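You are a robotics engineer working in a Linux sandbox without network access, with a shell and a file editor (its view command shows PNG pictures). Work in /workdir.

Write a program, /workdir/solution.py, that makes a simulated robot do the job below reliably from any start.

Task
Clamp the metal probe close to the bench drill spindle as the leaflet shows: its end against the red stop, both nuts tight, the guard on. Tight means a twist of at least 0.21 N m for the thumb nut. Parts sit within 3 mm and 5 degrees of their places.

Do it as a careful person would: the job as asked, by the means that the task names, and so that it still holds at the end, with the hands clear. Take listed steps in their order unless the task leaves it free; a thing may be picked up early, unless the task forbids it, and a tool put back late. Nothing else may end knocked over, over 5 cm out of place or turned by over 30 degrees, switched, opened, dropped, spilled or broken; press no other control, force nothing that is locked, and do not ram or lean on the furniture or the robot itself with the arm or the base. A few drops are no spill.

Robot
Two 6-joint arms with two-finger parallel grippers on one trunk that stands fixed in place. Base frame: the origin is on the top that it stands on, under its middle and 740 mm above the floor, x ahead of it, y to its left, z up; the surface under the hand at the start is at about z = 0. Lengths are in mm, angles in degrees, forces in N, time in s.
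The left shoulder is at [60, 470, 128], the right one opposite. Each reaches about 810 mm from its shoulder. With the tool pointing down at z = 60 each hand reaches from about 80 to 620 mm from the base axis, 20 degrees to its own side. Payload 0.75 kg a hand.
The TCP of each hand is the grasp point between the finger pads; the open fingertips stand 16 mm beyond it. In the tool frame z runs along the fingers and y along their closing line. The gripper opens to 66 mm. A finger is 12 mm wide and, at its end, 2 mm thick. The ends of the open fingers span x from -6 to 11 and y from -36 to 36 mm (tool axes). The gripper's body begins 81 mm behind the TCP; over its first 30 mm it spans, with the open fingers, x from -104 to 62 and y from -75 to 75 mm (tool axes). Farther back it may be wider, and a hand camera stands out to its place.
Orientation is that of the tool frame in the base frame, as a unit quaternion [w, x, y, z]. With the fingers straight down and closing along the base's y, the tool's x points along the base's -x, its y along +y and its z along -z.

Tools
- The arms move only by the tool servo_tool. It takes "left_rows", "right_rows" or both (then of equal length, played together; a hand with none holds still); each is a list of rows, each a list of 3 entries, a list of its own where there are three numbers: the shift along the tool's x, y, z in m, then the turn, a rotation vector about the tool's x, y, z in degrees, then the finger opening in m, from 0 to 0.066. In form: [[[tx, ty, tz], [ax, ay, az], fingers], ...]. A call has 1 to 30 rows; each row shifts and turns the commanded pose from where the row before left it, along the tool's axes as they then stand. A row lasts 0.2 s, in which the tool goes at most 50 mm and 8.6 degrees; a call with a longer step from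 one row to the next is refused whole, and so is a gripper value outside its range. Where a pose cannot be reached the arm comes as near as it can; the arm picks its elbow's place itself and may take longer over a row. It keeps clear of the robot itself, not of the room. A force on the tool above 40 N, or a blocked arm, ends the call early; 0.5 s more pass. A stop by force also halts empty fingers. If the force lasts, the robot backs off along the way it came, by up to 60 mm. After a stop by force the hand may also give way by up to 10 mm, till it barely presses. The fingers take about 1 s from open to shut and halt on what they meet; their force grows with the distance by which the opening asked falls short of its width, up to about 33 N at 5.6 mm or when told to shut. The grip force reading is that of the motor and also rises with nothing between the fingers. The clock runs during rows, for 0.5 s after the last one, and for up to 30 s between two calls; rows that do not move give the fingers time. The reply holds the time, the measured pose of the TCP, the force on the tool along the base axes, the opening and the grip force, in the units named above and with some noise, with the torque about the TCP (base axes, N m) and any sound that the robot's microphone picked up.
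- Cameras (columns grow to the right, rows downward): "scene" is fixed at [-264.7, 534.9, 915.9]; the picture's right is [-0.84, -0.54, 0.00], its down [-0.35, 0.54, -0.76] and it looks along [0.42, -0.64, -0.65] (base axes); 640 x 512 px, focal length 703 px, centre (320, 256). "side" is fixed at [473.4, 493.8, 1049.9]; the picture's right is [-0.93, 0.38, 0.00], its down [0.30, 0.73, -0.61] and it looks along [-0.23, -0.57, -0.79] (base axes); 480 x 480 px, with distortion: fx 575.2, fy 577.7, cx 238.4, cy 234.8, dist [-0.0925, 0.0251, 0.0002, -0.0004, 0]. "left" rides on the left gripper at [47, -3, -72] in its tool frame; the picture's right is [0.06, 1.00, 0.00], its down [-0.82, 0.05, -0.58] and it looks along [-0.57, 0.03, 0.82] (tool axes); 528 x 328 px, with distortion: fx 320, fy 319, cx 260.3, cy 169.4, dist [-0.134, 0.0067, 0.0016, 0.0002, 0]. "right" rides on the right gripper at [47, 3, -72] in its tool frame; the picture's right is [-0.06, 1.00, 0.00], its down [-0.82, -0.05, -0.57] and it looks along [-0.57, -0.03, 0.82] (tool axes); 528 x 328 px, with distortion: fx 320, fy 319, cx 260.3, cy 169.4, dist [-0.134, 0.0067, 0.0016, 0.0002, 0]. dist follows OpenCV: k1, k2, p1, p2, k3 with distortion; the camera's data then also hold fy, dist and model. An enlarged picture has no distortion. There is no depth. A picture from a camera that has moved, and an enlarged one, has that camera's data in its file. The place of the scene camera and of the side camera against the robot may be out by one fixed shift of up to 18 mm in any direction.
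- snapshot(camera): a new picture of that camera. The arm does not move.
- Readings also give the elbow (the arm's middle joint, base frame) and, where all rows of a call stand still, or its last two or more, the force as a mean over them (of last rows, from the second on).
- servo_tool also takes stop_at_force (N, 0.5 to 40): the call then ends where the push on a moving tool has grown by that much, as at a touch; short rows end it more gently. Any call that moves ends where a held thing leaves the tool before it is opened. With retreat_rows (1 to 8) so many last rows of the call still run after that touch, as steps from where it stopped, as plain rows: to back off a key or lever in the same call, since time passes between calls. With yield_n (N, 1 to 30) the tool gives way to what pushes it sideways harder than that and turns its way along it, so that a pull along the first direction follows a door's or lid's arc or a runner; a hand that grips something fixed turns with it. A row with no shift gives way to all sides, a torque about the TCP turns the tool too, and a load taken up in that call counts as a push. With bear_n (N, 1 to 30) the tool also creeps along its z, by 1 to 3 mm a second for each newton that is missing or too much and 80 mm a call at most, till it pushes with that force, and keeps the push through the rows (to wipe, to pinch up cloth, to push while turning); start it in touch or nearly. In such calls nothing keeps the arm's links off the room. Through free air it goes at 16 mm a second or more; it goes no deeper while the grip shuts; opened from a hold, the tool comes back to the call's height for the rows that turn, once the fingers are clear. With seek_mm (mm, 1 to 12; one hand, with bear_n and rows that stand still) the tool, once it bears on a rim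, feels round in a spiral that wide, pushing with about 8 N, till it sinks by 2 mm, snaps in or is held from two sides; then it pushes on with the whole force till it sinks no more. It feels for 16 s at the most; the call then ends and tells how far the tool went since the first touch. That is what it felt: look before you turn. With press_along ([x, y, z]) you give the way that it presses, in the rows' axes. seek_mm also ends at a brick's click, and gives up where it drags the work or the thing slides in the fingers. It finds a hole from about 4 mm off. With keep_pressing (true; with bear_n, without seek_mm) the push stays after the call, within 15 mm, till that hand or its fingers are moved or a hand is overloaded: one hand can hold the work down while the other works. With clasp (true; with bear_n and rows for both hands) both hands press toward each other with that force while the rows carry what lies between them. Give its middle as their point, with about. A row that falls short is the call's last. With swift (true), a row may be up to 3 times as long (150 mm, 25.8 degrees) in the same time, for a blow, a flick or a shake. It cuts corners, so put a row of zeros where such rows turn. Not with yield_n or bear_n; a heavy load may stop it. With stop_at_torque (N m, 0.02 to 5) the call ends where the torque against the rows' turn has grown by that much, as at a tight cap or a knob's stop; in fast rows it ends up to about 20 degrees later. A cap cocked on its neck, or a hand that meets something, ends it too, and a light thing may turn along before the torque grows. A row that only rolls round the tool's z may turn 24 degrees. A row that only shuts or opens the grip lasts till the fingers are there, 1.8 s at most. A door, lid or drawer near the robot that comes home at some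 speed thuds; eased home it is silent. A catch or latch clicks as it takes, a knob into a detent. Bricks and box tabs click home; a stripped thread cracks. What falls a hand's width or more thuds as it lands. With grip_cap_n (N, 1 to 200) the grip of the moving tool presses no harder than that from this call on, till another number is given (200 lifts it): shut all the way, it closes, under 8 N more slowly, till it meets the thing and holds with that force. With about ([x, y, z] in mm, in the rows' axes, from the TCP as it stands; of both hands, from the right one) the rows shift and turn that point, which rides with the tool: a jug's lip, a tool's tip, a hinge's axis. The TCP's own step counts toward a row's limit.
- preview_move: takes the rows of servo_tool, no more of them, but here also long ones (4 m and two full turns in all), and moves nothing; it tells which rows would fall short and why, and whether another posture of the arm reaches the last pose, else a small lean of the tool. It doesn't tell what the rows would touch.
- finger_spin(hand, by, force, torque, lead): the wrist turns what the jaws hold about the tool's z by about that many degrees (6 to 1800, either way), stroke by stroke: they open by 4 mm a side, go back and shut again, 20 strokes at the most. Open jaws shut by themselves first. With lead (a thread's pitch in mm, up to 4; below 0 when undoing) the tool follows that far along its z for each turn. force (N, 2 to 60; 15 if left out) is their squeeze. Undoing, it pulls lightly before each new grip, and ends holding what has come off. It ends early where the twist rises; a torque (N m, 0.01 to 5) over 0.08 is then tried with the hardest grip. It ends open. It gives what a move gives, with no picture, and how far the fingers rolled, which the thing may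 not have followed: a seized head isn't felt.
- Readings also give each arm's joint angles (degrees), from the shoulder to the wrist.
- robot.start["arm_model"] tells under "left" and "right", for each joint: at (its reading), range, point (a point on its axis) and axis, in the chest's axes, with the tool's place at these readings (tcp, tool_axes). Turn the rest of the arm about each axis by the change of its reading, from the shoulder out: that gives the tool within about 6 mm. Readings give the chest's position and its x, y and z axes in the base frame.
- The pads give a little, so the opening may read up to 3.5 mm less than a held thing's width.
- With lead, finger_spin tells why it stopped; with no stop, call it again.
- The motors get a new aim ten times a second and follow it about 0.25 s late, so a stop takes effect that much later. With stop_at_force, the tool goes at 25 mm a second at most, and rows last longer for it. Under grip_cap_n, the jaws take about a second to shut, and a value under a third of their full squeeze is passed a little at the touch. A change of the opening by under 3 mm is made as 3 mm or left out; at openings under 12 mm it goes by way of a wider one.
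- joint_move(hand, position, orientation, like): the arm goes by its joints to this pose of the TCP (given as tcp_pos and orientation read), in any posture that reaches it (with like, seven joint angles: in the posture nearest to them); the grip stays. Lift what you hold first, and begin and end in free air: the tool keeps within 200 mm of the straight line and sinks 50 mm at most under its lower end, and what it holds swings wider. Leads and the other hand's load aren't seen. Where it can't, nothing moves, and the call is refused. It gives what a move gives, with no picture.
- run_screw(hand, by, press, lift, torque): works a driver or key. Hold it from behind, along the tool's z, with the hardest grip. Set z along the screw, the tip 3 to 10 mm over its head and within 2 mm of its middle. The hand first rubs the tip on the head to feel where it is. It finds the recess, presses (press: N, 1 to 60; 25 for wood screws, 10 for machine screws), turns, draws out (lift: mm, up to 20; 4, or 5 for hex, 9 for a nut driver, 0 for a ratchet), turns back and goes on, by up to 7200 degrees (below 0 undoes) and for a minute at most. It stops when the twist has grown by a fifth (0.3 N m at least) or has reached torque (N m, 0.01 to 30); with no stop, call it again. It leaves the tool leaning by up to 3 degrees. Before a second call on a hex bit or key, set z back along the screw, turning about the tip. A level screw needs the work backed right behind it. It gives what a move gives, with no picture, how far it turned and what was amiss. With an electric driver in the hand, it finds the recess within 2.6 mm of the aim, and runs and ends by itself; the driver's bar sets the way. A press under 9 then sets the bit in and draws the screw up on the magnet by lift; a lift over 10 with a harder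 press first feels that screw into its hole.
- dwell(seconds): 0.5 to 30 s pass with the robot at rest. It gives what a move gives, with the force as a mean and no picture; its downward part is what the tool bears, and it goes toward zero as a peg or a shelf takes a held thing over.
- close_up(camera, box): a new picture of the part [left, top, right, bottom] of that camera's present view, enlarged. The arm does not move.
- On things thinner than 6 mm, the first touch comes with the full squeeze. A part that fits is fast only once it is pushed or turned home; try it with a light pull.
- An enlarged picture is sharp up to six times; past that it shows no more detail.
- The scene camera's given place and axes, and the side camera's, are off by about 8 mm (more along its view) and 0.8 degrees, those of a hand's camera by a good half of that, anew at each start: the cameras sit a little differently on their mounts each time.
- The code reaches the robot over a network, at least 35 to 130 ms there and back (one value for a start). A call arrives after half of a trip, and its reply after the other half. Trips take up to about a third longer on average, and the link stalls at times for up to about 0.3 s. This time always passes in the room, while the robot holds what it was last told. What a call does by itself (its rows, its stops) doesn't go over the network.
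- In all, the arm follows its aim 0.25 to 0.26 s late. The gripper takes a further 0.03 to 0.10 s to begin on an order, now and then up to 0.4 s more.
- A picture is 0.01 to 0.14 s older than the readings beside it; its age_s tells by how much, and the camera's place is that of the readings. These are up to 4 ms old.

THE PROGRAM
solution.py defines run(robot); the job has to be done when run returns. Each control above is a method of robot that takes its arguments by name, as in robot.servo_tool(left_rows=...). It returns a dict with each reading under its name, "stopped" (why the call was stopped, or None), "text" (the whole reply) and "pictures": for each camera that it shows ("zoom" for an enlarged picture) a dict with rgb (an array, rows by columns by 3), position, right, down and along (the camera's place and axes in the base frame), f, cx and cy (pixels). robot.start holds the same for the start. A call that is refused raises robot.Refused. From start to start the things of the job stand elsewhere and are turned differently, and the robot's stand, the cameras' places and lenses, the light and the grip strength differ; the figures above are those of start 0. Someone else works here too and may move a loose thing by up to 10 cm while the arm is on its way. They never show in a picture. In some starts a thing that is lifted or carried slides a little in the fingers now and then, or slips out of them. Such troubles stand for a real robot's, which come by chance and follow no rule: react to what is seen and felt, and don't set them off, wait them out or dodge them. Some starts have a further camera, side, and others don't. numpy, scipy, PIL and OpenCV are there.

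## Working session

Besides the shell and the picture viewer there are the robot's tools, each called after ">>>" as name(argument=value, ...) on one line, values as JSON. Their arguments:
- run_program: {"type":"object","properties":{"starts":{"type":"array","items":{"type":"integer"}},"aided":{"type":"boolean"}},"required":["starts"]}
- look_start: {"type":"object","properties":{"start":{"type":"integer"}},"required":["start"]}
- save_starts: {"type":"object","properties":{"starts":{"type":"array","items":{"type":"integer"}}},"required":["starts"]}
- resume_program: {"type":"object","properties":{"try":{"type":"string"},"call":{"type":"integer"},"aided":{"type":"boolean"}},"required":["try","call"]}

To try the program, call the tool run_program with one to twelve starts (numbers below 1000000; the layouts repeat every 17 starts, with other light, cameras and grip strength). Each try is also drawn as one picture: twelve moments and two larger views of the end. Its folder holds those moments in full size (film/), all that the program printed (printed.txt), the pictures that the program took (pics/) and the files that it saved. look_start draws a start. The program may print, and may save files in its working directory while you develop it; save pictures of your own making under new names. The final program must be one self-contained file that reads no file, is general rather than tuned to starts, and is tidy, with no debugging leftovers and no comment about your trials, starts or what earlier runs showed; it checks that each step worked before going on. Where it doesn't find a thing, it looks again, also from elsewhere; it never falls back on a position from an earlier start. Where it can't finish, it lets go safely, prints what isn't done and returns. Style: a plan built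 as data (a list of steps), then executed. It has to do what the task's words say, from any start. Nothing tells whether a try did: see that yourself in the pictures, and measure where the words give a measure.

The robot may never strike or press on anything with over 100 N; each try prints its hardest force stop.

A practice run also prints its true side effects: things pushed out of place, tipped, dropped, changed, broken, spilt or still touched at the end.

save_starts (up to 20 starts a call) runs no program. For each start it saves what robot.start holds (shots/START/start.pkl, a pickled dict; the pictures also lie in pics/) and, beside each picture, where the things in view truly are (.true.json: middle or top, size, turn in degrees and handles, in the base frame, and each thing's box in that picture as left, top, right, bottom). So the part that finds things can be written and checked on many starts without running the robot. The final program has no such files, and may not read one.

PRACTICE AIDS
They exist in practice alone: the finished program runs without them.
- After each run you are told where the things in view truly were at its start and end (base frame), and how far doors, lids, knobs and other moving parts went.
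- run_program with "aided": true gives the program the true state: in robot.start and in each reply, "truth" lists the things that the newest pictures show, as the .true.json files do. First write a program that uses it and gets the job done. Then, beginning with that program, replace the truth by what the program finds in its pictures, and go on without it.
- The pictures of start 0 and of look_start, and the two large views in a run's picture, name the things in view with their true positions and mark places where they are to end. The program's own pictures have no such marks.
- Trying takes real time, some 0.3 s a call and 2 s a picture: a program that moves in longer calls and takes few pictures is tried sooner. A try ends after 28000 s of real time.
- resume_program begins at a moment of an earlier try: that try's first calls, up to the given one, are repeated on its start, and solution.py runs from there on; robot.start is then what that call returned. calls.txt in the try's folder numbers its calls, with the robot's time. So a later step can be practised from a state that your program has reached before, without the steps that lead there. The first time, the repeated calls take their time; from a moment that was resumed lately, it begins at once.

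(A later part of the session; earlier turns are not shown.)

```bash
cd /workdir; cat src/90_job.py
```

```text
# --------------------------------------------------------------------------- handling parts


class Fitter:
    """Takes parts up and puts them where they belong."""

    TRIES = 7
    TIGHT = 0.4  # N m beyond what the arm reads while a nut runs free

    def __init__(self, bench):
        self.bench, self.arm, self.room = bench, bench.arm, bench.room
        self.chooser = Chooser(bench)
        self.grasp, self.origin = None, None

    # ----- measuring

    def views_of(self, part):
        view = self.arm.look()
        return [view, self.arm.zoom(view, carry(part.pose, part.kind.shape.points))]

    def measure(self, part):
        """Fit a part that lies loose; tell how far it is from where it was thought to be."""
        views, blockers = self.views_of(part), self.room.bodies(part, self.room.fixed.get('rest'))
        if part.kind is PROBE:
            fit = fit_probe(views, [part.pose], [4, 4, 0.1, 0.1, 0.1, 4], blockers)
        else:
            fit = best_fit(part.kind.shape, views, [part.pose], [4, 4, 0.7, 1, 1, 8], 2.5, blockers)
        moved_by = np.linalg.norm(carry(fit.pose, part.kind.middle) - part.middle)
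        log('  measure', untwist(fit.pose), round(fit.score, 2), round(moved_by, 1))  #dev
        if fit.score < 0.4:
            return np.inf
        part.pose = fit.pose
        return moved_by

    def range_probe(self, probe):
        """One view does not tell how high a thin rod lies: take two, side by side."""
        arm, here, views = self.arm, self.arm.bound_for, []
        for side in (-1, 1):
            poses = [raised(here, 25) @ shift(y=aside * side) for aside in (30, 20, 10, 0)]
            arm.travel(next((pose for pose in poses if arm.space().ease([pose]) > 0), here))
            views.append(arm.look())
        arm.travel(here)
        ray = probe.middle - probe.seen_from
        guesses = [shift(*ray * (level - probe.middle[2]) / ray[2]) @ probe.pose for level in range(2, 52, 6)]
        fit = fit_probe(views, guesses, [5, 5, 5, 4, 4, 4], self.room.bodies(probe, self.room.fixed.get('rest')))
        log('  ranged', fit.pose[:3, 3], round(90 - tilt(fit.pose), 1), round(fit.score, 2))  #dev
        if fit.score < 0.45:
            return np.inf
        along = fit.pose[:3, 2]
        level, across = fit.pose[2, 3], unit(np.cross(EZ, along))
        for usual in (PROBE_RADIUS, PROBE_RADIUS + PROBE.level, PLATE_HEIGHT + PROBE_HEIGHT):
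            if abs(level - usual) < 3 and abs(along[2]) < 0.035:
                level, along = usual, along * [1, 1, 0]
        probe.pose = frame(np.c_[across, np.cross(along, across), along], (*fit.pose[:2, 3], level))
        probe.pose = probe.pose @ shift(z=probe_slide(views, probe.pose) or 0.0)
        probe.seen_from = views[-1].eye
        if level == PROBE_RADIUS + PROBE.level:
            self.room.fixed['rest'] = Solid.of(PROBE_REST, probe.pose, 5)
        return 0.0

    def measure_held(self):
        """Fit the part in the fingers; tell how far it has slid."""
        arm, part = self.arm, self.arm.held
        part.pose = arm.pose @ arm.in_hand
        views = self.views_of(part)
        tool = views[0].pose @ inv(arm.calibration.mount)
        for view in views:
            view.blockers = moved(finger_planes(round(arm.width + 2)), tool)
            view.pose = views[0].pose
        guess = tool @ arm.in_hand
        fit = self.fit_held_probe(views, guess) if part.kind is PROBE else self.fit_held(views, guess, tool)
        change = untwist(inv(guess) @ fit.pose)
        log('  held', change, round(fit.score, 2), 'width', arm.width)  #dev
        self.bench.sight_plate(views[0])
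        if fit.score < 0.3:
            return np.inf
        arm.in_hand, part.pose = inv(tool) @ fit.pose, fit.pose
        return np.linalg.norm(change[:3]) + 0.3 * np.linalg.norm(change[3:])

    def fit_held(self, views, guess, tool):
        shape, doubt = self.arm.held.kind.shape, in_axes([2, 1, 2, 1.5, 3, 1.5], self.arm.in_hand)
        fit = fit_shape(shape, views, guess, doubt, 2.0)
        if fit.score > 0.58:
            return fit
        slides = [shift(*aside * tool[:3, 0] - down * EZ) @ turned(guess, carry(inv(guess) @ tool, TIP), pitch * tool[:3, 1])
                  for aside, down, pitch in itertools.product((-4, 0, 4), (-3, 0, 4, 8), (-12, 0, 12))]
        return max((fit_shape(shape, views, slid, doubt, 2.0) for slid in slides), key=lambda fit: fit.score * fit.support)

    def fit_held_probe(self, views, guess):
        """An end that shows much nearer than it should tells that the probe has sunk in the fingers."""
        fit = best_fit(PROBE.shape, views, [guess], [1, 0.05, 0.05, 0.05, 0.05, 1.5], 2.0)
        slide = probe_slide(views, fit.pose) or 0.0
        log('  slide', round(slide, 1))  #dev
        ends = carry(fit.pose, [PROBE_HALF * EZ, -PROBE_HALF * EZ])
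        sight = ends[np.argmax(ends @ views[0].pose[:3, 2])] - views[0].eye
        sunk = slide * (sight @ fit.pose[:3, 2]) * sight[2] / (sight[:2] @ sight[:2])
        fit.pose = fit.pose @ shift(z=slide) if abs(slide) < 2 else raised(fit.pose, -np.clip(sunk, 0, 10))
        return fit

    def sits(self, step, part):
        """Whether the camera shows a part in its place."""
        goal = nearest(part.kind.alike(self.bench.plate @ step.goal), part.pose)
        if part.kind is PROBE:
            return self.probe_sits(part, goal)
        views, blockers = self.views_of(part), self.room.bodies(part)
        fits = [fit_shape(part.kind.shape, views, guess, [2, 2, 2, 2, 2, 3], 2.0, blockers) for guess in (goal, part.pose)]
        fit = max(fits, key=lambda fit: fit.score)
        off = untwist(inv(goal) @ fit.pose)
        log('  result', off, round(fit.score, 2))  #dev
        if fit.score > 0.4:
            part.pose = fit.pose
        return fit.score > 0.4 and np.abs(off[:3]).max() < 3.2 and np.abs(off[3:]).max() < 5

    def probe_sits(self, probe, goal):
        """Whether the probe lies along the grooves, with its end at the stop."""
        stop = next(part for part in self.room.parts if part.kind is STOP and part.mounted)
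        views, blockers = self.views_of(stop), self.room.bodies(probe, stop)
        at_stop = fit_shape(STOP.shape, views, stop.pose, [2, 2, 0.05, 0.05, 0.05, 0.05], 2.0,
                            blockers + moved(probe.bodies, goal))
        goal = shift(*(at_stop.pose - stop.pose)[:3, 3]) @ goal
        fit = best_fit(PROBE.shape, views[:1], [goal], [3, 0.05, 0.05, 0.05, 0.05, 2], 2.0, blockers)
        off, slide = untwist(inv(goal) @ fit.pose), probe_slide(views, fit.pose)
        log('  result', off, round(fit.score, 2), 'end', slide, 'stop', (at_stop.pose - stop.pose)[:3, 3], round(at_stop.score, 2))  #dev
        probe.seen_from = views[0].eye
        return (fit.score > 0.4 and abs(off[0]) < 2 and np.abs(off[3:]).max() < 1.5
                and slide is not None and abs(slide) < 1.8)

    # ----- taking up and putting down

    def pick(self, part, grasp, tool):
        arm, name = self.arm, part.kind.name
        arm.opening = FULL_OPENING
        arm.travel(back(tool, STANDOFF))
        if (self.range_probe(part) if part.kind is PROBE else self.measure(part)) > 12:
            self.bench.find_again(part)
            raise Trouble(f'the {name} is not where it was')
        tool = nearest(grasp.sides(part.kind, part.pose) or [tool], tool)
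        if self.chooser.space(grasp, part).ease([tool, back(tool, 20)]) < -4:
            raise Trouble(f'the {name} lies otherwise than it seemed to')
        arm.opening = grasp.opening
        arm.settle(back(tool, 22), tool[:3, 2], tolerance=min(1.5, (grasp.opening - grasp.pinch.width) / 6))
        before = part.pose
        if self.measure(part) > 3:
            arm.glide(back(tool, STANDOFF))
            raise Trouble(f'the {name} has moved')
        tool = part.pose @ inv(before) @ tool
        square = nearest(grasp.square.sides(part.kind, part.pose) or [tool], tool) if grasp.swivel or grasp.roll else tool
        arm.glide(tool, pace=4)
        log('  at grasp', untwist(inv(tool) @ arm.pose), carry(arm.pose, TIP))  #dev
        arm.grip(0)
        log('  gripped', arm.width, arm.reply['right_finger_force'], untwist(inv(tool) @ arm.pose))  #dev
        if not max(grasp.pinch.width - 3.5, 0.4) < arm.width < grasp.pinch.width + 1.5:
            arm.grip(grasp.opening)
            arm.glide(back(tool, STANDOFF))
            raise Trouble(f'the fingers missed the {name}')
        part.pose = nearest(part.kind.alike(part.pose), square @ inv(grasp.tool))
        self.grasp, self.origin = grasp.square, part.pose
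        arm.held, arm.in_hand, arm.held_width = part, inv(arm.pose) @ tool @ inv(square) @ part.pose, arm.width
        arm.glide(raised(tool, self.bench.lift(part)), pace=6)

    def release(self):
        """Let go, and draw the hand back."""
        arm = self.arm
        arm.held.pose, arm.held = arm.pose @ arm.in_hand, None
        arm.grip(self.grasp.opening)
        arm.glide(back(arm.bound_for, STANDOFF), pace=10)

    def set_down(self, pose):
        """Put the held part on the bench at this pose."""
        arm, part = self.arm, self.arm.held
        tool = self.chooser.best_side(part, pose, self.grasp)[1]
        if tool is None:
            raise Trouble(f'the {part.kind.name} cannot be put down there')
        pose = tool @ inv(self.grasp.tool)
        arm.travel(raised(tool, HOVER))
        self.measure_held()
        flat = pose @ inv(arm.in_hand)
        if self.chooser.space(self.grasp).ease([flat]) < -8:
            lowest = [carry(at, part.kind.shape.points)[:, 2].min() for at in (pose, tool @ arm.in_hand)]
            flat = raised(tool, max(lowest[0] - lowest[1], 0))
        arm.glide(raised(flat, 6), raised(flat, -1), pace=4)
        self.release()
        part.pose, part.seen_from = pose, carry(arm.pose, arm.calibration.mount[:3, 3])

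    def fetch(self, step):
        """Take up a part for a step, in a grasp with which it can be put in its place."""
        bench, chooser = self.bench, self.chooser
        bench.search(bench.plate[:3, 3], lambda: not bench.loose(step.kind))
        parts = bench.loose(step.kind)
        if not parts:
            raise Trouble(f'no {step.kind.name} is to be seen')
        endings = chooser.endings(step, parts[0])
        for _ in range(3):
            (_, grasp, tool), part = max(((chooser.direct(endings, part, part.pose), part) for part in parts),
                                         key=lambda option: option[0][0])
            if grasp is not None:
                log('direct', part.middle, grasp.lean, grasp.cost)  #dev
                return self.pick(part, grasp, tool)
            detour = chooser.detour(endings, parts)
            if detour is None:
                break
            log('detour', detour[0].middle, detour[1][2:], untwist(detour[3]))  #dev
            self.pick(*detour[:3])
            self.set_down(detour[3])
        raise Trouble(f'there is no way to hold the {step.kind.name}')

    # ----- fitting

    def height(self, step):
        """How far the held part stands above its place."""
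        return (self.arm.pose @ self.arm.in_hand)[2, 3] - (self.bench.plate @ step.goal)[2, 3]

    def line_up(self, step):
        """Bring a part to rest just over its pin; give the tool's pose with the part in its place."""
        arm, bench = self.arm, self.bench
        if arm.held is None:
            self.fetch(step)
        tool = self.chooser.place_side(step, arm.held, self.grasp)[1]
        place = inv(bench.plate) @ tool @ inv(self.grasp.tool)
        arm.travel(raised(tool, step.rise + HOVER))
        slid = self.measure_held()
        for _ in range(4):
            tool = bench.plate @ place @ inv(arm.in_hand)
            if slid > 30 or self.chooser.space(self.grasp).ease([tool]) < -4:
                self.set_down(self.origin)
                raise Trouble(f'the {step.kind.name} has slid too far in the fingers')
            if slid > 3:
                arm.glide(raised(tool, step.rise + 14))
            arm.settle(raised(tool, step.rise + 4), -EZ, arm.in_hand[:3, 3])
            slid = self.measure_held()
            if slid < 0.9:
                break
        return tool

    def lower(self, step, tool, height, past):
        """Push the part down to a height, feeling round for the hole if it halts above; tell if it got past."""
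        arm = self.arm
        arm.glide(raised(tool, height), pace=4)
        log('  down', height, round(self.height(step), 1), untwist(inv(tool) @ arm.pose), arm.reply['right_ft_force'])  #dev
        for radius in (1.2, 2.2, 3.2):
            if self.height(step) < past:
                return True
            arm.follow([shift(*radius * way) @ raised(tool, height) for way in [*ring(10), 0 * EX]])
            log('  wiggled', radius, round(self.height(step), 1), untwist(inv(tool) @ arm.pose), arm.reply['right_ft_force'])  #dev
        return self.height(step) < past

    def slide_on(self, step):
        """Put a part on its pins."""
        arm = self.arm
        tool = self.line_up(step)
        for height, past in [*((entry - 11, entry - 5.5) for entry in step.entries if entry > 11), (-4, 2.5)]:
            if not self.lower(step, tool, height, past):
                arm.glide(raised(tool, step.rise + HOVER))
                raise Trouble(f'the {step.kind.name} does not go onto its pin')
        arm.glide(tool)
        self.leave(step)

    def lay_in(self, step):
        """Lower the probe into the grooves, between the stop and the spindle, and push it to the stop."""
        arm, along = self.arm, self.bench.plate[:3, 1]
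        tool = self.line_up(step._replace(goal=shift(y=2.0) @ step.goal))
        arm.glide(raised(tool, -2), pace=3)
        log('  down', untwist(inv(tool) @ arm.pose), arm.reply['right_ft_force'])  #dev
        if self.height(step) > 4:
            arm.glide(raised(tool, step.rise + HOVER))
            self.set_down(self.origin)
            raise Trouble('the probe does not go down into the grooves')
        arm.glide(shift(*-7 * along) @ raised(tool, -1), pace=1.5)
        log('  slid', untwist(inv(tool) @ arm.pose), arm.reply['right_ft_force'])  #dev
        self.leave(step)

    def leave(self, step):
        """Let the part go and see, if need be from elsewhere, that it is in its place."""
        part, goal = self.arm.held, self.bench.plate @ step.goal
        self.release()
        self.arm.grip(FULL_OPENING)
        bearing = heading(self.arm.pose @ inv(DOWN))
        for aside in (0, 30, -30):
            if aside:
                self.bench.look_at(carry(goal, part.kind.middle), 170, bearing + aside, (15, 30, 0))
            if self.sits(step, part):
                part.pose, part.mounted = goal, True
                return
        raise Trouble(f'the {part.kind.name} does not sit in its place')

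    # ----- screwing

    def longest_stroke(self, step, nut):
        """The longest free clockwise stroke round a nut: its angle, the grasp, and the tool's pose at its start."""
        goal, options = self.bench.plate @ step.goal, []
        for grasp in grasps(NUT):
            if abs(grasp.lean - step.lean) <= 10:
                space = self.chooser.space(grasp, nut)
                tools = [goal @ turn(z=-angle) @ grasp.tool for angle in range(0, 360, 5)]
                free = [space.ease([tool, raised(tool, step.rise + 4)]) > 3 for tool in tools]
                for first, tool in enumerate(tools):
                    count = [*np.roll(free, -first)[:34], False].index(False) - 1
                    if count > 0 and space.ease([back(tool, STANDOFF)]) > 0:
                        options.append((5 * count, grasp, tool))
        if not options:
            raise Trouble('there is no room to turn the thumb nut')
        return max(options, key=lambda option: option[0] - abs(option[1].lean - step.lean))

    def nut_height(self, step, nut):
        """Look how high a nut stands over its seat; None where it does not show."""
        goal = self.bench.plate @ step.goal
        fit = fit_shape(NUT.shape, self.views_of(nut), nut.pose, [1, 1, 3, 2, 2, 1], 2.0, self.room.bodies(nut))
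        log('  nut', untwist(inv(goal) @ fit.pose), round(fit.score, 2), truth(self.arm, 'thumb nut'))  #dev
        return (inv(goal) @ fit.pose)[2, 3] if fit.score > 0.45 else None

    def twist_on(self, nut):
        """The torque with which a nut resists being turned clockwise."""
        reply, side = self.arm.reply, self.arm.side
        lever = (self.arm.pose - nut.pose)[:3, 3] / 1000
        return reply[f'{side}_wrist_torque'][2] + np.cross(lever, reply[f'{side}_ft_force'])[2]

    def tighten(self, step):
        """Run a nut down stroke by stroke, and once it is on its seat turn it on till it is tight."""
        arm, goal = self.arm, self.bench.plate @ step.goal
        nut = min((part for part in self.room.parts if part.kind is NUT),
                  key=lambda part: np.linalg.norm((part.pose - goal)[:2, 3]))
        angle, grasp, start = self.longest_stroke(step, nut)
        axis, height = inv(grasp.tool)[:3, 3], (inv(goal) @ nut.pose)[2, 3]
        log('  stroke', angle, grasp.lean, arm.chain.joints(start))  #dev

        def at(turned_by, rise):
            return raised(spun(start, axis, -turned_by), rise)

        arm.opening = grasp.opening
        arm.travel(back(at(0, height), STANDOFF))
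        self.bench.sight_plate(arm.look())
        start = self.bench.plate @ inv(goal @ inv(step.goal)) @ start
        arm.settle(back(at(0, height), 15), start[:3, 2], axis)
        arm.glide(at(0, height), pace=4)
        idle, seated, tight = [], False, False
        for count in range(int(12 * 360 / angle)):
            if seated or count % 4 == 0:
                seen = self.nut_height(step, nut)
                height = max(height if seen is None else seen, -0.5)
            arm.opening = 0.0
            if seated and height < 2:
                tight = self.draw_tight(nut, [at(a, height) for a in np.arange(0, angle / 2, 2.0)], np.median(idle or [0.1]))
                seated = not tight and self.twist_on(nut) > self.TIGHT / 2
            else:
                press = 3 if height > step.rise - 1.5 else 1
                poses = [at(a, height - press) for a in np.linspace(0, angle, int(angle / 8) + 2)[1:]]
                seated = bool(arm.follow([arm.bound_for, *poses], stop_at_torque=0.3))
                idle += [] if seated else [self.twist_on(nut)]
                log('  turned', count, arm.reply['clock'], round(height, 1), arm.width, round(self.twist_on(nut), 2), arm.reply['right_wrist_torque'], arm.reply['right_ft_force'])  #dev
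            if abs(arm.width - grasp.pinch.width) > 4:
                tight = None
            reached = np.clip(angle / 2 + wrap(heading(start @ inv(arm.pose)) - angle / 2), 0, angle)
            height -= PITCH * reached / 360
            nut.pose = raised(self.bench.plate @ step.goal, height)
            arm.grip(grasp.opening)
            arm.follow([at(a, height) for a in [*np.linspace(reached, 0, int(reached / 20) + 2)[1:], 0]], swift=True)
            arm.learn_sag(0.3)
            if tight is not False:
                break
        self.nut_height(step, nut)  #dev
        arm.glide(back(arm.bound_for, STANDOFF), pace=10)
        if not tight:
            raise Trouble('the thumb nut does not come tight')

    def draw_tight(self, nut, poses, idle):
        """Turn a nut through these poses, one by one, till it resists enough; tell if it does."""
        for pose in poses:
            self.arm.follow([pose] * 3)
            log('  tighter', round(heading(poses[0] @ inv(pose))), round(heading(poses[0] @ inv(self.arm.pose)), 1), round(self.twist_on(nut), 2), round(idle, 2), self.arm.reply['right_wrist_torque'], self.arm.reply['right_ft_force'], self.arm.width)  #dev
            if self.twist_on(nut) > max(idle, 0) + self.TIGHT:
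                return True
        return False

    # ----- going on after trouble

    def recover(self):
        """Look for a part that has left the fingers."""
        arm = self.arm
        if arm.slipped:
            part, arm.held = arm.held, None
            part.pose = arm.pose @ arm.in_hand
            arm.grip(FULL_OPENING)
            self.bench.find_again(part)

    def do(self, step):
        """Carry a step out, and try again where it goes wrong."""
        for tries_left in reversed(range(self.TRIES)):
            try:
                self.recover()
                return step.action(self, step)
            except Trouble as trouble:
                print(f'{step.title}: {trouble}')
                if not tries_left:
                    raise

    def stand_back(self):
        """Put down what the hand holds, and take it clear of the work."""
        arm = self.arm
        if arm.held is not None and not arm.slipped:
            self.set_down(self.origin)
        arm.held, arm.opening = None, FULL_OPENING
        arm.travel(arm.home)


# --------------------------------------------------------------------------- the job


class Step(NamedTuple):
    title: str
    action: Callable
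    kind: Kind
    goal: np.ndarray  # the part's pose on the plate
    entries: tuple  # the heights over its place at which the part meets its pins
    lean: float = 35.0  # the lean of the hand that shows the part best

    @property
    def rise(self):
        return self.entries[0]


def on_studs(title, action, kind, level, pins):
    return [Step(f'{title} {which}', action, kind, shift(STUD_X, y, level), tuple(top - level for top in pins))
            for which, y in zip(('by the drill', 'by the end stop'), STUD_YS)]


PLAN = [
    *on_studs('Fit the cradle', Fitter.slide_on, CRADLE, 0.0, (STUD_HEIGHT, GUIDE_HEIGHT)),
    Step('Fit the end stop', Fitter.slide_on, STOP, shift(PROBE_X, STOP_Y), (STOP_PIN_HEIGHT,), lean=0.0),
    Step('Lay the probe in', Fitter.lay_in, PROBE,
         shift(PROBE_X, STOP_Y + STOP_RADIUS + PROBE_HALF, PROBE_HEIGHT) @ ON_SIDE, (16,), lean=10.0),
    *on_studs('Fit the strap', Fitter.slide_on, STRAP, 25.0, (STUD_HEIGHT, GUIDE_HEIGHT)),
    *on_studs('Fit the collar', Fitter.slide_on, COLLAR, 35.0, (STUD_HEIGHT,)),
    *on_studs('Put on the thumb nut', Fitter.slide_on, NUT, THREAD_HEIGHT, (STUD_HEIGHT,)),
    *on_studs('Tighten the thumb nut', Fitter.tighten, NUT, 44.0, (THREAD_HEIGHT,)),
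    Step('Fit the guard', Fitter.slide_on, GUARD, shift(GUARD_X, GUARD_Y), (GUARD_PIN_HEIGHT,), lean=45.0),
]


def run(robot):
    bench = Bench(robot)
    fitter = Fitter(bench)
    left = list(PLAN)
    first = load_state(bench)  #dev
    left = left[first or 0:]  #dev
    if first is not None: bench.survey = lambda: None  #dev
    try:
        bench.survey()
        while left:
            save_state(bench, len(PLAN) - len(left))  #dev
            if len(PLAN) - len(left) >= DEV['until']: return  #dev
            log('=====', left[0].title)  #dev
            fitter.do(left[0])
            left.pop(0)
    except (Trouble, robot.Refused) as trouble:
        print(f'Giving up: {trouble}')
    save_state(bench, 99)  #dev
    try:
        fitter.stand_back()
    except (Trouble, robot.Refused) as trouble:
        print(f'The hand cannot stand back: {trouble}')
    print('Not done: ' + '; '.join(step.title for step in left) if left else 'The probe is clamped and the guard is on.')
```

```bash
cd /workdir; cat src/70_arm.py src/80_bench.py
```

```text
# --------------------------------------------------------------------------- the arm


class Trouble(Exception):
    """A step did not work out."""


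def camera_pose(picture):
    return frame(np.transpose([picture['right'], picture['down'], picture['along']]), picture['position'])


class Arm:
    """One arm and its camera. All poses that go in and out are true ones, as far as it is calibrated."""

    FRICTION = np.array([0.14, 0.36, 0.38, 0.17, 0.16, 0.13])  # by how much each moving joint trails its aim
    GAZE = unit((-0.43, 0.0, 0.9))  # the way from the camera to the middle of its free view

    def __init__(self, robot, side, room):
        self.robot, self.side, self.room = robot, side, room
        self.reply = robot.start
        self.chain = Chain(robot.start['arm_model'][side], np.array(robot.start['chest position']))
        self.calibration = Calibration(self.chain, inv(self.read()) @ camera_pose(robot.start['pictures'][side]))
        self.aim = self.home = self.read()
        self.opening = self.width
        self.goal = self.chain.joints(self.aim)
        self.sag, self.drag, self.adrift = np.zeros(6), np.zeros(6), False
        self.held, self.in_hand, self.held_width = None, None, 0.0
        self.picture_readings, self.picture_shift = None, np.zeros(3)

    # ----- readings

    def read(self):
        w, *vector = self.reply[f'{self.side}_orientation']
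        return frame(Rotation.from_quat([*vector, w]).as_matrix(), self.reply[f'{self.side}_tcp_pos'])

    @property
    def readings(self):
        return self.chain.joints(self.read())

    @property
    def pose(self):
        return self.calibration.true(self.readings)

    @property
    def bound_for(self):
        return self.calibration.true(self.goal)

    @property
    def width(self):
        return self.reply[f'{self.side}_gripper_width']

    @property
    def slipped(self):
        return self.held is not None and self.width < self.held_width - 3.5

    def space(self, opening=None, without=()):
        load = None if self.held is None else carry(self.in_hand, self.held.kind.shape.points)
        return Space(self.chain, self.room.points(self.held, *without), self.room.floor,
                     self.width if opening is None else opening, load)

    # ----- moving

    def aims(self, goals):
        """What to command so that the joints come to read these angles, one after the other."""
        out = []
        for q in goals:
            self.drag = np.clip(self.drag + (q - self.goal) / 0.1, -1, 1)
            self.goal = q
            out.append(self.chain.links(q + self.sag + self.drag * self.FRICTION)[-1])
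        return out

    def rows(self, aims, longest):
        """The rows that take the command through these poses, each so many times the usual row at most."""
        rows, last = [], self.aim
        for aim in aims:
            step = untwist(inv(last) @ aim)
            count = int(max(np.linalg.norm(step[:3]) / 48, np.linalg.norm(step[3:]) / 8.4) / longest) + 1
            for pose in [between(last, aim, (k + 1) / count) for k in range(count)]:
                step, last = untwist(inv(last) @ pose).round(6), pose
                rows.append([(step[:3] / 1000).tolist(), step[3:].tolist(), self.opening / 1000])
        return rows

    def play(self, aims, **options):
        """Command these poses row by row; tell why the arm stopped early, if it did."""
        rows, self.aim = self.rows(aims, 3 if options.get('swift') else 1), aims[-1]
        for first in range(0, len(rows), 30):
            self.reply = self.robot.servo_tool(**{f'{self.side}_rows': rows[first:first + 30]}, **options)
            if self.reply['stopped']:
                log('STOP', self.reply['stopped'], self.width, self.reply['right_ft_force'])  #dev
                self.aim, self.goal, self.adrift = self.read(), self.readings, True
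                break
        if self.slipped:
            raise Trouble(f'the {self.held.kind.name} slipped out of the fingers')
        return self.reply['stopped']

    def may_reach(self, pose):
        """Whether the robot, which keeps clear of itself, would let the tool come to a pose near its foot."""
        nearer = shift(*3 * unit((self.chain.shoulder - pose[:3, 3]) * [1, 1, 0])) @ pose
        above, end = (self.calibration.readings(raised(nearer, rise)) for rise in (120, 0))
        way = [*np.linspace(self.goal, above, 7)[1:], end]
        rows = self.rows([self.chain.links(q + self.sag)[-1] for q in way], np.inf)
        return f'{len(rows)} (row' not in self.robot.preview_move(**{f'{self.side}_rows': rows})['text']

    def follow(self, poses, **options):
        if any(self.chain.joints(pose) is None for pose in poses):
            raise Trouble('a pose is out of reach')
        return self.play(self.aims([self.calibration.readings(pose) for pose in poses]), **options)

    def line(self, start, end, pace):
        """Poses along a straight line, pace mm apart at most."""
        step = untwist(inv(start) @ end)
        count = int(max(np.linalg.norm(step[:3]), 3 * np.linalg.norm(step[3:])) / pace) + 1
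        return [between(start, end, (k + 1) / count) for k in range(count)]

    def glide(self, *ends, pace=8.0, **options):
        """Go on from the last goal along straight lines."""
        poses = [pose for a, b in zip([self.bound_for, *ends], ends) for pose in self.line(a, b, pace)]
        return self.follow(poses + poses[-1:], **options)

    def learn_sag(self, share):
        """In free air, take a share of what the joints fall short by as their sag.

        A stop moves the command unseen; then the joints tell where the command stands instead.
        """
        if self.adrift:
            self.goal, self.adrift = self.readings, False
            self.aim = self.aims([self.goal])[0]
        self.sag = np.clip(self.sag + share * (self.goal - self.readings), -3, 3)

    def travel(self, target):
        """Go to a pose through free air."""
        self.learn_sag(0)
        space = self.space(max(self.width, self.opening))
        ways = (space.route(self.chain.joints(self.pose), self.chain.joints(target), clearance)
                for clearance in (22, 15, 10) if space.gaps(target).min() > 0)
        way = next(filter(None, ways), None)
        if way is None:
            raise Trouble('there is no free way for the arm')
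        poses = []
        for a, b in zip(way, way[1:]):
            count = int(max(np.linalg.norm((b - a) * REACHES) / 30, np.abs(b - a).max() / 7)) + 2
            shares = np.linspace(0, 1, count + 1)[1:]
            shares = (shares + np.sin(shares * np.pi / 2) ** 2) / 2
            poses += [self.chain.links(a + share * (b - a))[-1] for share in [*shares, 1.0]]
        if self.follow(poses):
            raise Trouble('the arm met something on its way')
        far_off = np.linalg.norm((self.pose - target)[:3, 3]) > 6
        log('  far off', (self.pose - target)[:3, 3], self.sag) if far_off else None  #dev
        self.learn_sag(0.8 if far_off else 0.5)
        if far_off:
            self.follow([target] * 2)

    def settle(self, target, way, point=TIP, tolerance=0.8):
        """Come to rest at a pose along a way, and come again till a point of the tool is on it."""
        before = shift(*-10 * unit(way)) @ target
        goal = self.calibration.readings(target)
        back = self.calibration.readings(before) - goal
        back = np.where(np.abs(back) < 0.7, np.copysign(0.7, back), back)
        stopped = self.follow([*self.line(self.bound_for, before, 8), *self.line(before, target, 3.4), target])
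        for attempt in range(5):
            miss = carry(self.pose, point) - carry(target, point)
            along = miss @ unit(way)
            across = np.linalg.norm(miss - along * unit(way))
            log('  settle', attempt, miss, round(np.linalg.norm(untwist(inv(target) @ self.pose)[3:]), 2), self.sag)  #dev
            if stopped or np.linalg.norm(miss) > 15:
                raise Trouble('the arm does not get where it should')
            if attempt == 4 or (across < tolerance * (1 + 0.15 * attempt) and abs(along) < 1.6):
                return
            self.learn_sag(0.7)
            stopped = self.play(self.aims([goal + share * back for share in (1, 1, 0.6, 0.3, 0, 0)]))

    def grip(self, opening, **options):
        self.opening = float(np.clip(opening, 0, FULL_OPENING))
        self.play([self.aim], **options)

    # ----- looking

    def view(self, picture):
        camera = camera_pose(picture)
        camera[:3, 3] += self.picture_shift
        self.picture_readings = self.chain.joints(camera @ inv(self.calibration.given_mount))
        tool = self.calibration.true(self.picture_readings)
        blockers = moved(finger_planes(round(self.width)), tool)
        view = View(picture, tool @ self.calibration.mount, blockers)
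        dump(view, tool, self)  #dev
        return view

    def look(self):
        picture = self.robot.snapshot(camera=self.side)['pictures'][self.side]
        self.picture_shift = (self.read() @ self.calibration.given_mount)[:3, 3] - picture['position']
        return self.view(picture)

    def zoom(self, view, points, margin=12):
        """An enlarged picture of where these points lie in a view."""
        pixels = view.project(points)
        low, high = pixels.min(axis=0) - margin, pixels.max(axis=0) + margin
        half = view.size / 2 * np.clip(((high - low) / view.size).max(), 0.2, 1.0)
        middle = np.clip((low + high) / 2, half, view.size - half)
        box = [int(round(v)) for v in (*(middle - half), *(middle + half))]
        return self.view(self.robot.close_up(camera=self.side, box=box)['pictures']['zoom'])

    def viewpoint(self, point, distance, bearing=None, leans=(0, 15, 30)):
        """A free pose from which the camera sees a point, from this bearing if it can; or None."""
        space, bodies, here = self.space(), self.room.bodies(self.held), self.chain.joints(self.pose)
        options = []
        for yaw, lean, further in itertools.product(range(0, 360, 20), leans, (0, 50, 100)):
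            pose = turn(z=yaw) @ turn(y=lean) @ DOWN
            pose = shift(*point - carry(pose, self.calibration.mount[:3, 3] + (distance + further) * self.GAZE)) @ pose
            if self.chain.slack(pose) > 6:
                off = np.linalg.norm((self.chain.joints(pose) - here) * REACHES) / 5 if bearing is None else abs(
                    wrap(yaw - bearing))
                options.append((off + further + 2 * leans.index(lean), pose))
        for _, pose in sorted(options, key=lambda option: option[0]):
            eye = carry(pose, self.calibration.mount[:3, 3])
            if min(space.gaps(pose)[1:]) > 28 and not hidden((point + 45 * EZ)[None], eye, bodies, 5.0)[0]:
                return pose
        return None


# --------------------------------------------------------------------------- getting to know the bench

LEAFLET = [np.array([(x, y, z) for y in (-330, 300) for x, z in ((0, 0), (135, TALLEST), (150, TALLEST), (15, 0))])]
ARM_FOOT = [cylinder(0, 0, 104, 0, 9), cylinder(0, 0, 66, 0, 80), cylinder(0, 0, 50, 80, 170)]
NEAR_ARM_FOOT = np.vstack([cylinder(0, 0, 106, 0, 10), cylinder(0, 0, 110, 60, 110), cylinder(0, 0, 66, 110, 180)])
MAST = [cylinder(0, 0, 50, 0, 500)]
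PROBE_REST = [corners((-22, -26, z - 8), (22, 2, z + 8)) for z in (-55, 55)] + [corners((-22, -26, -70), (22, -20, 70))]
NEIGHBOURS = [corners((375, 100, 0), (430, 280, 130))]


class Bench:
    """Keeps the room up to date from what the arm's camera sees."""

    CLUTTER = 130.0  # the height to keep above while the parts are not yet known

    def __init__(self, robot):
        self.room = Room()
        self.arm = Arm(robot, 'right', self.room)
        foot = shift(*self.arm.chain.shoulder[:2])
        self.room.fixed['foot'] = Solid(cloud(NEAR_ARM_FOOT, 8), [hull(points) for points in ARM_FOOT], foot)
        self.room.fixed['mast'] = Solid.of(MAST, step=14)

    @property
    def plate(self):
        return self.room.fixed['plate'].pose

    def loose(self, kind=None):
        return [part for part in self.room.parts
                if not part.mounted and part is not self.arm.held and kind in (None, part.kind)]

    def spots(self, part):
        """Free places on the bench that the arm reaches with ease, the best first."""
        grid = np.array(list(itertools.product(np.arange(120, 440, 20), np.arange(-480, 40, 20), [0.0])))
        free = cKDTree(self.room.points(part) * [1, 1, 0]).query(grid)[0] - np.ptp(part.points, axis=0).max() / 2
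        far = np.linalg.norm((grid - self.arm.chain.shoulder)[:, :2], axis=1)
        cost = np.abs(far - 330) + np.linalg.norm(grid - part.middle, axis=1) / 2 - 4 * np.minimum(free, 35)
        out = []
        for k in np.argsort(cost):
            if free[k] > 10 and all(np.linalg.norm(grid[k] - spot) > 35 for spot in out):
                out.append(grid[k])
        return out[:12]

    def lift(self, part):
        """How far to lift a part so that it comes clear of any pin that stands in it."""
        points, body = self.room.points(part), carry(part.pose, part.points)
        points = points[points[:, 2] < PLATE_HEIGHT + STUD_HEIGHT + 1]
        within = points[cKDTree(body[:, :2]).query(points[:, :2])[0] < 3]
        return max(40.0, within[:, 2].max(initial=0) - body[:, 2].min() + 10)

    def missing(self):
        return [kind for kind in KINDS if sum(part.kind is kind for part in self.room.parts) < kind.count]

    # ----- calibration

    def sight_fingers(self):
        """Learn how the camera sits on the hand."""
        arm, calibration = self.arm, self.arm.calibration
        for opening in (25, FULL_OPENING):
            arm.grip(opening)
            shape = finger_shape(arm.width)
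            views = [arm.look()]
            views.append(arm.zoom(views[0], carry(arm.pose, shape.edges[:, :3]), 30))
            views = [View(view.picture, calibration.mount) for view in views]
            starts = [shift(*calibration.mount[:3, :3] @ v) for v in itertools.product((-3, 3), (-3, 3), (-8, 0, 8))]
            fit = max((fit_shape(shape, views, np.eye(4), [8, 8, 8, 0.5, 0.5, 0.5], 4, start=start)
                       for start in [np.eye(4), *starts]), key=lambda fit: fit.support)
            log('fingers', untwist(fit.pose), round(fit.score, 2))  #dev
            if fit.score > 0.6:
                calibration.add(None, calibration.mount, fit)
                calibration.solve(2)

    def sight_plate(self, view, afresh=False):
        """Calibrate the arm further by the plate, if the view shows enough of it."""
        calibration = self.arm.calibration
        if afresh:
            fit = find_plate(view)
        else:
            early = len(calibration.sights) < 7
            doubt, reach = ([10, 10, 10, 3, 3, 3], 8) if early else ([2, 2, 2, 0.7, 0.7, 0.7], 2)
            blockers = self.room.bodies(self.room.fixed['plate'])
            fit = fit_shape(PLATE, [view], self.plate, doubt, reach, blockers)
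            log('  plate', untwist(inv(self.plate) @ fit.pose), round(fit.score, 2), round(fit.support))  #dev
        if fit.score < 0.52 or fit.support < 100:
            return False
        if 'plate' not in self.room.fixed:
            calibration.values[18:] = *fit.pose[:2, 3], heading(fit.pose)
            bodies = [cylinder(*body) for body in DRILL + PINS] + [corners((*-PLATE_HALF, -PLATE_HEIGHT), (*PLATE_HALF, 0))]
            self.room.fixed['plate'] = Solid.of(bodies, step=6)
        calibration.add(self.arm.picture_readings, view.pose, fit)
        calibration.solve(3 if len(calibration.sights) < 7 else 1)
        self.room.fixed['plate'].pose = calibration.plate
        return True

    def look_at(self, point, distance, bearing=None, leans=(0, 15, 30)):
        """A view of a point, or None where the arm cannot get one."""
        pose = self.arm.viewpoint(np.asarray(point, float), distance, bearing, leans)
        if pose is None:
            return None
        self.arm.travel(pose)
        return self.arm.look()

    def find_plate(self):
        ahead = self.arm.chain.shoulder * [1, 1, 0]
        for leans, bearing, reach in itertools.product(((0, 15), (15, 30)), (35, 60, 10, -20), (400, 300, 500)):
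            view = self.look_at(ahead + reach * turn(z=bearing)[:3, 0], 450, bearing, leans)
            if view is not None and self.sight_plate(view, afresh=True):
                return
        raise Trouble("the drill's plate is nowhere to be seen")

    def survey(self):
        self.sight_fingers()
        self.find_plate()
        behind = carry(self.plate, corners((*-PLATE_HALF, 0), (*PLATE_HALF, 0)))[:, 0].max()
        self.room.fixed['leaflet'] = Solid.of(LEAFLET, shift(behind, self.plate[1, 3] - 70), 14)
        self.room.floor = self.CLUTTER
        seen = []
        for bearing, lean in ((20, 0), (-10, -25), (-40, 0), (60, -30), (90, 0), (110, 30), (150, 15), (170, 35)):
            view = self.look_at(carry(self.plate, (-5, -20, 0)), 250, heading(self.plate) + bearing, (lean, lean / 2))
            if view is not None:
                self.sight_plate(view) or self.sight_plate(view, afresh=True)
                seen.append((view, self.arm.picture_readings))
        if len(self.arm.calibration.sights) < 6:
            raise Trouble('the plate shows too poorly to calibrate the arm')
        log('calibration', self.arm.calibration.values)  #dev
        for view, readings in seen:
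            view.pose = self.arm.calibration.true(readings) @ self.arm.calibration.mount
        leaflet = find_leaflet([view for view, _ in seen], self.room.bodies(self.room.fixed['leaflet']), behind)
        if leaflet is not None:
            self.room.fixed['leaflet'].pose = leaflet
        log('leaflet', leaflet is not None and untwist(leaflet))  #dev
        self.room.fixed['neighbours'] = Solid.of(NEIGHBOURS)
        self.search(self.plate[:3, 3], self.missing)
        for probe in self.loose(PROBE):
            self.room.fixed['rest'] = Solid.of(PROBE_REST, probe.pose, 5)
        self.room.floor = 0.0

    # ----- parts

    def search(self, around, wanted):
        """Look the bench over, outward from a point and then from other sides, till nothing is wanted."""
        floor, self.room.floor = self.room.floor, max(self.room.floor, 60.0)
        grid = np.array([(x, y, 0.0) for x, y in itertools.product(*(np.arange(a + 50, b, 50) for a, b in BENCH.T))])
        grid = grid[np.argsort(np.linalg.norm(grid - around, axis=1))]
        fixed = self.room.bodies(*self.room.parts)
        grid = grid[[not hidden(point[None], point + 400 * EZ, fixed, 15.0)[0] for point in grid]]
        for aside in (0, 70, -70):
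            left = grid
            while len(left) and wanted():
                bearing = np.degrees(np.arctan2(*(left[0] - self.arm.chain.shoulder)[1::-1]))
                near = left[np.linalg.norm(left - left[0], axis=1) < 130].mean(axis=0)
                view = self.look_at(near, 320, bearing + aside, (15, 0, 30))
                left = left[1:]
                if view is not None:
                    self.sight_plate(view)
                    self.notice(view)
                    left = left[[not self.in_sight(view, corners(p - (30, 30, 0), p + 30), fixed) for p in left]]
        self.room.floor = floor

    def find_again(self, part):
        """Look for a part that is no longer where it was."""
        self.room.parts = [other for other in self.room.parts if other is not part]
        self.search(part.middle * [1, 1, 0], lambda: part.kind in self.missing())

    @staticmethod
    def in_sight(view, points, blockers):
        return view.shows(points, blockers).all() and np.linalg.norm(points[0] - view.eye) < 480

    def notice(self, view):
        """Bring the loose parts up to date with a view."""
        loose = self.loose()
        kinds = [kind for kind in KINDS if kind in self.missing() or self.loose(kind)]
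        found = find_parts(view, kinds, self.room.bodies(*loose, self.room.fixed.get('rest')))
        found = [Part(kind, pose, merit * min(1.2, (350 / np.linalg.norm(pose[:3, 3] - view.eye)) ** 0.5), view.eye)
                 for merit, kind, pose in found if merit > 0.7]
        log('  found', [(p.kind.name, p.middle.round().tolist(), round(tilt(p.pose)), round(p.merit, 2)) for p in found])  #dev
        for part in loose:
            blockers = self.room.bodies(part, self.room.fixed.get('rest'))
            if (self.in_sight(view, carry(part.pose, part.kind.painted) + 0.5 * EZ, blockers)
                    and not any(new.kind is part.kind and self.overlap(new, part) for new in found)
                    and best_fit(part.kind.shape, [view], [part.pose], LYING, 3.0, blockers).score < 0.35):
                log('  gone', part.kind.name, part.middle)  #dev
                self.room.parts.remove(part)
        for new in found:
            rivals = [part for part in self.loose() if self.overlap(new, part)]
            if all(new.merit > part.merit for part in rivals):
                same = [part for part in rivals if part.kind is new.kind][:1]
                self.room.parts = [part for part in self.room.parts if part in same or part not in rivals]
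                if same:
                    same[0].pose, same[0].merit, same[0].seen_from = new.pose, new.merit, view.eye
                else:
                    self.room.parts.append(new)

    @staticmethod
    def overlap(a, b):
        reach = 60 if a.kind is b.kind is PROBE else 15
        return (np.linalg.norm((a.middle - b.middle)[:2]) < reach
                or gap(a.bodies, a.pose, carry(b.pose, b.points)) < -3)
```

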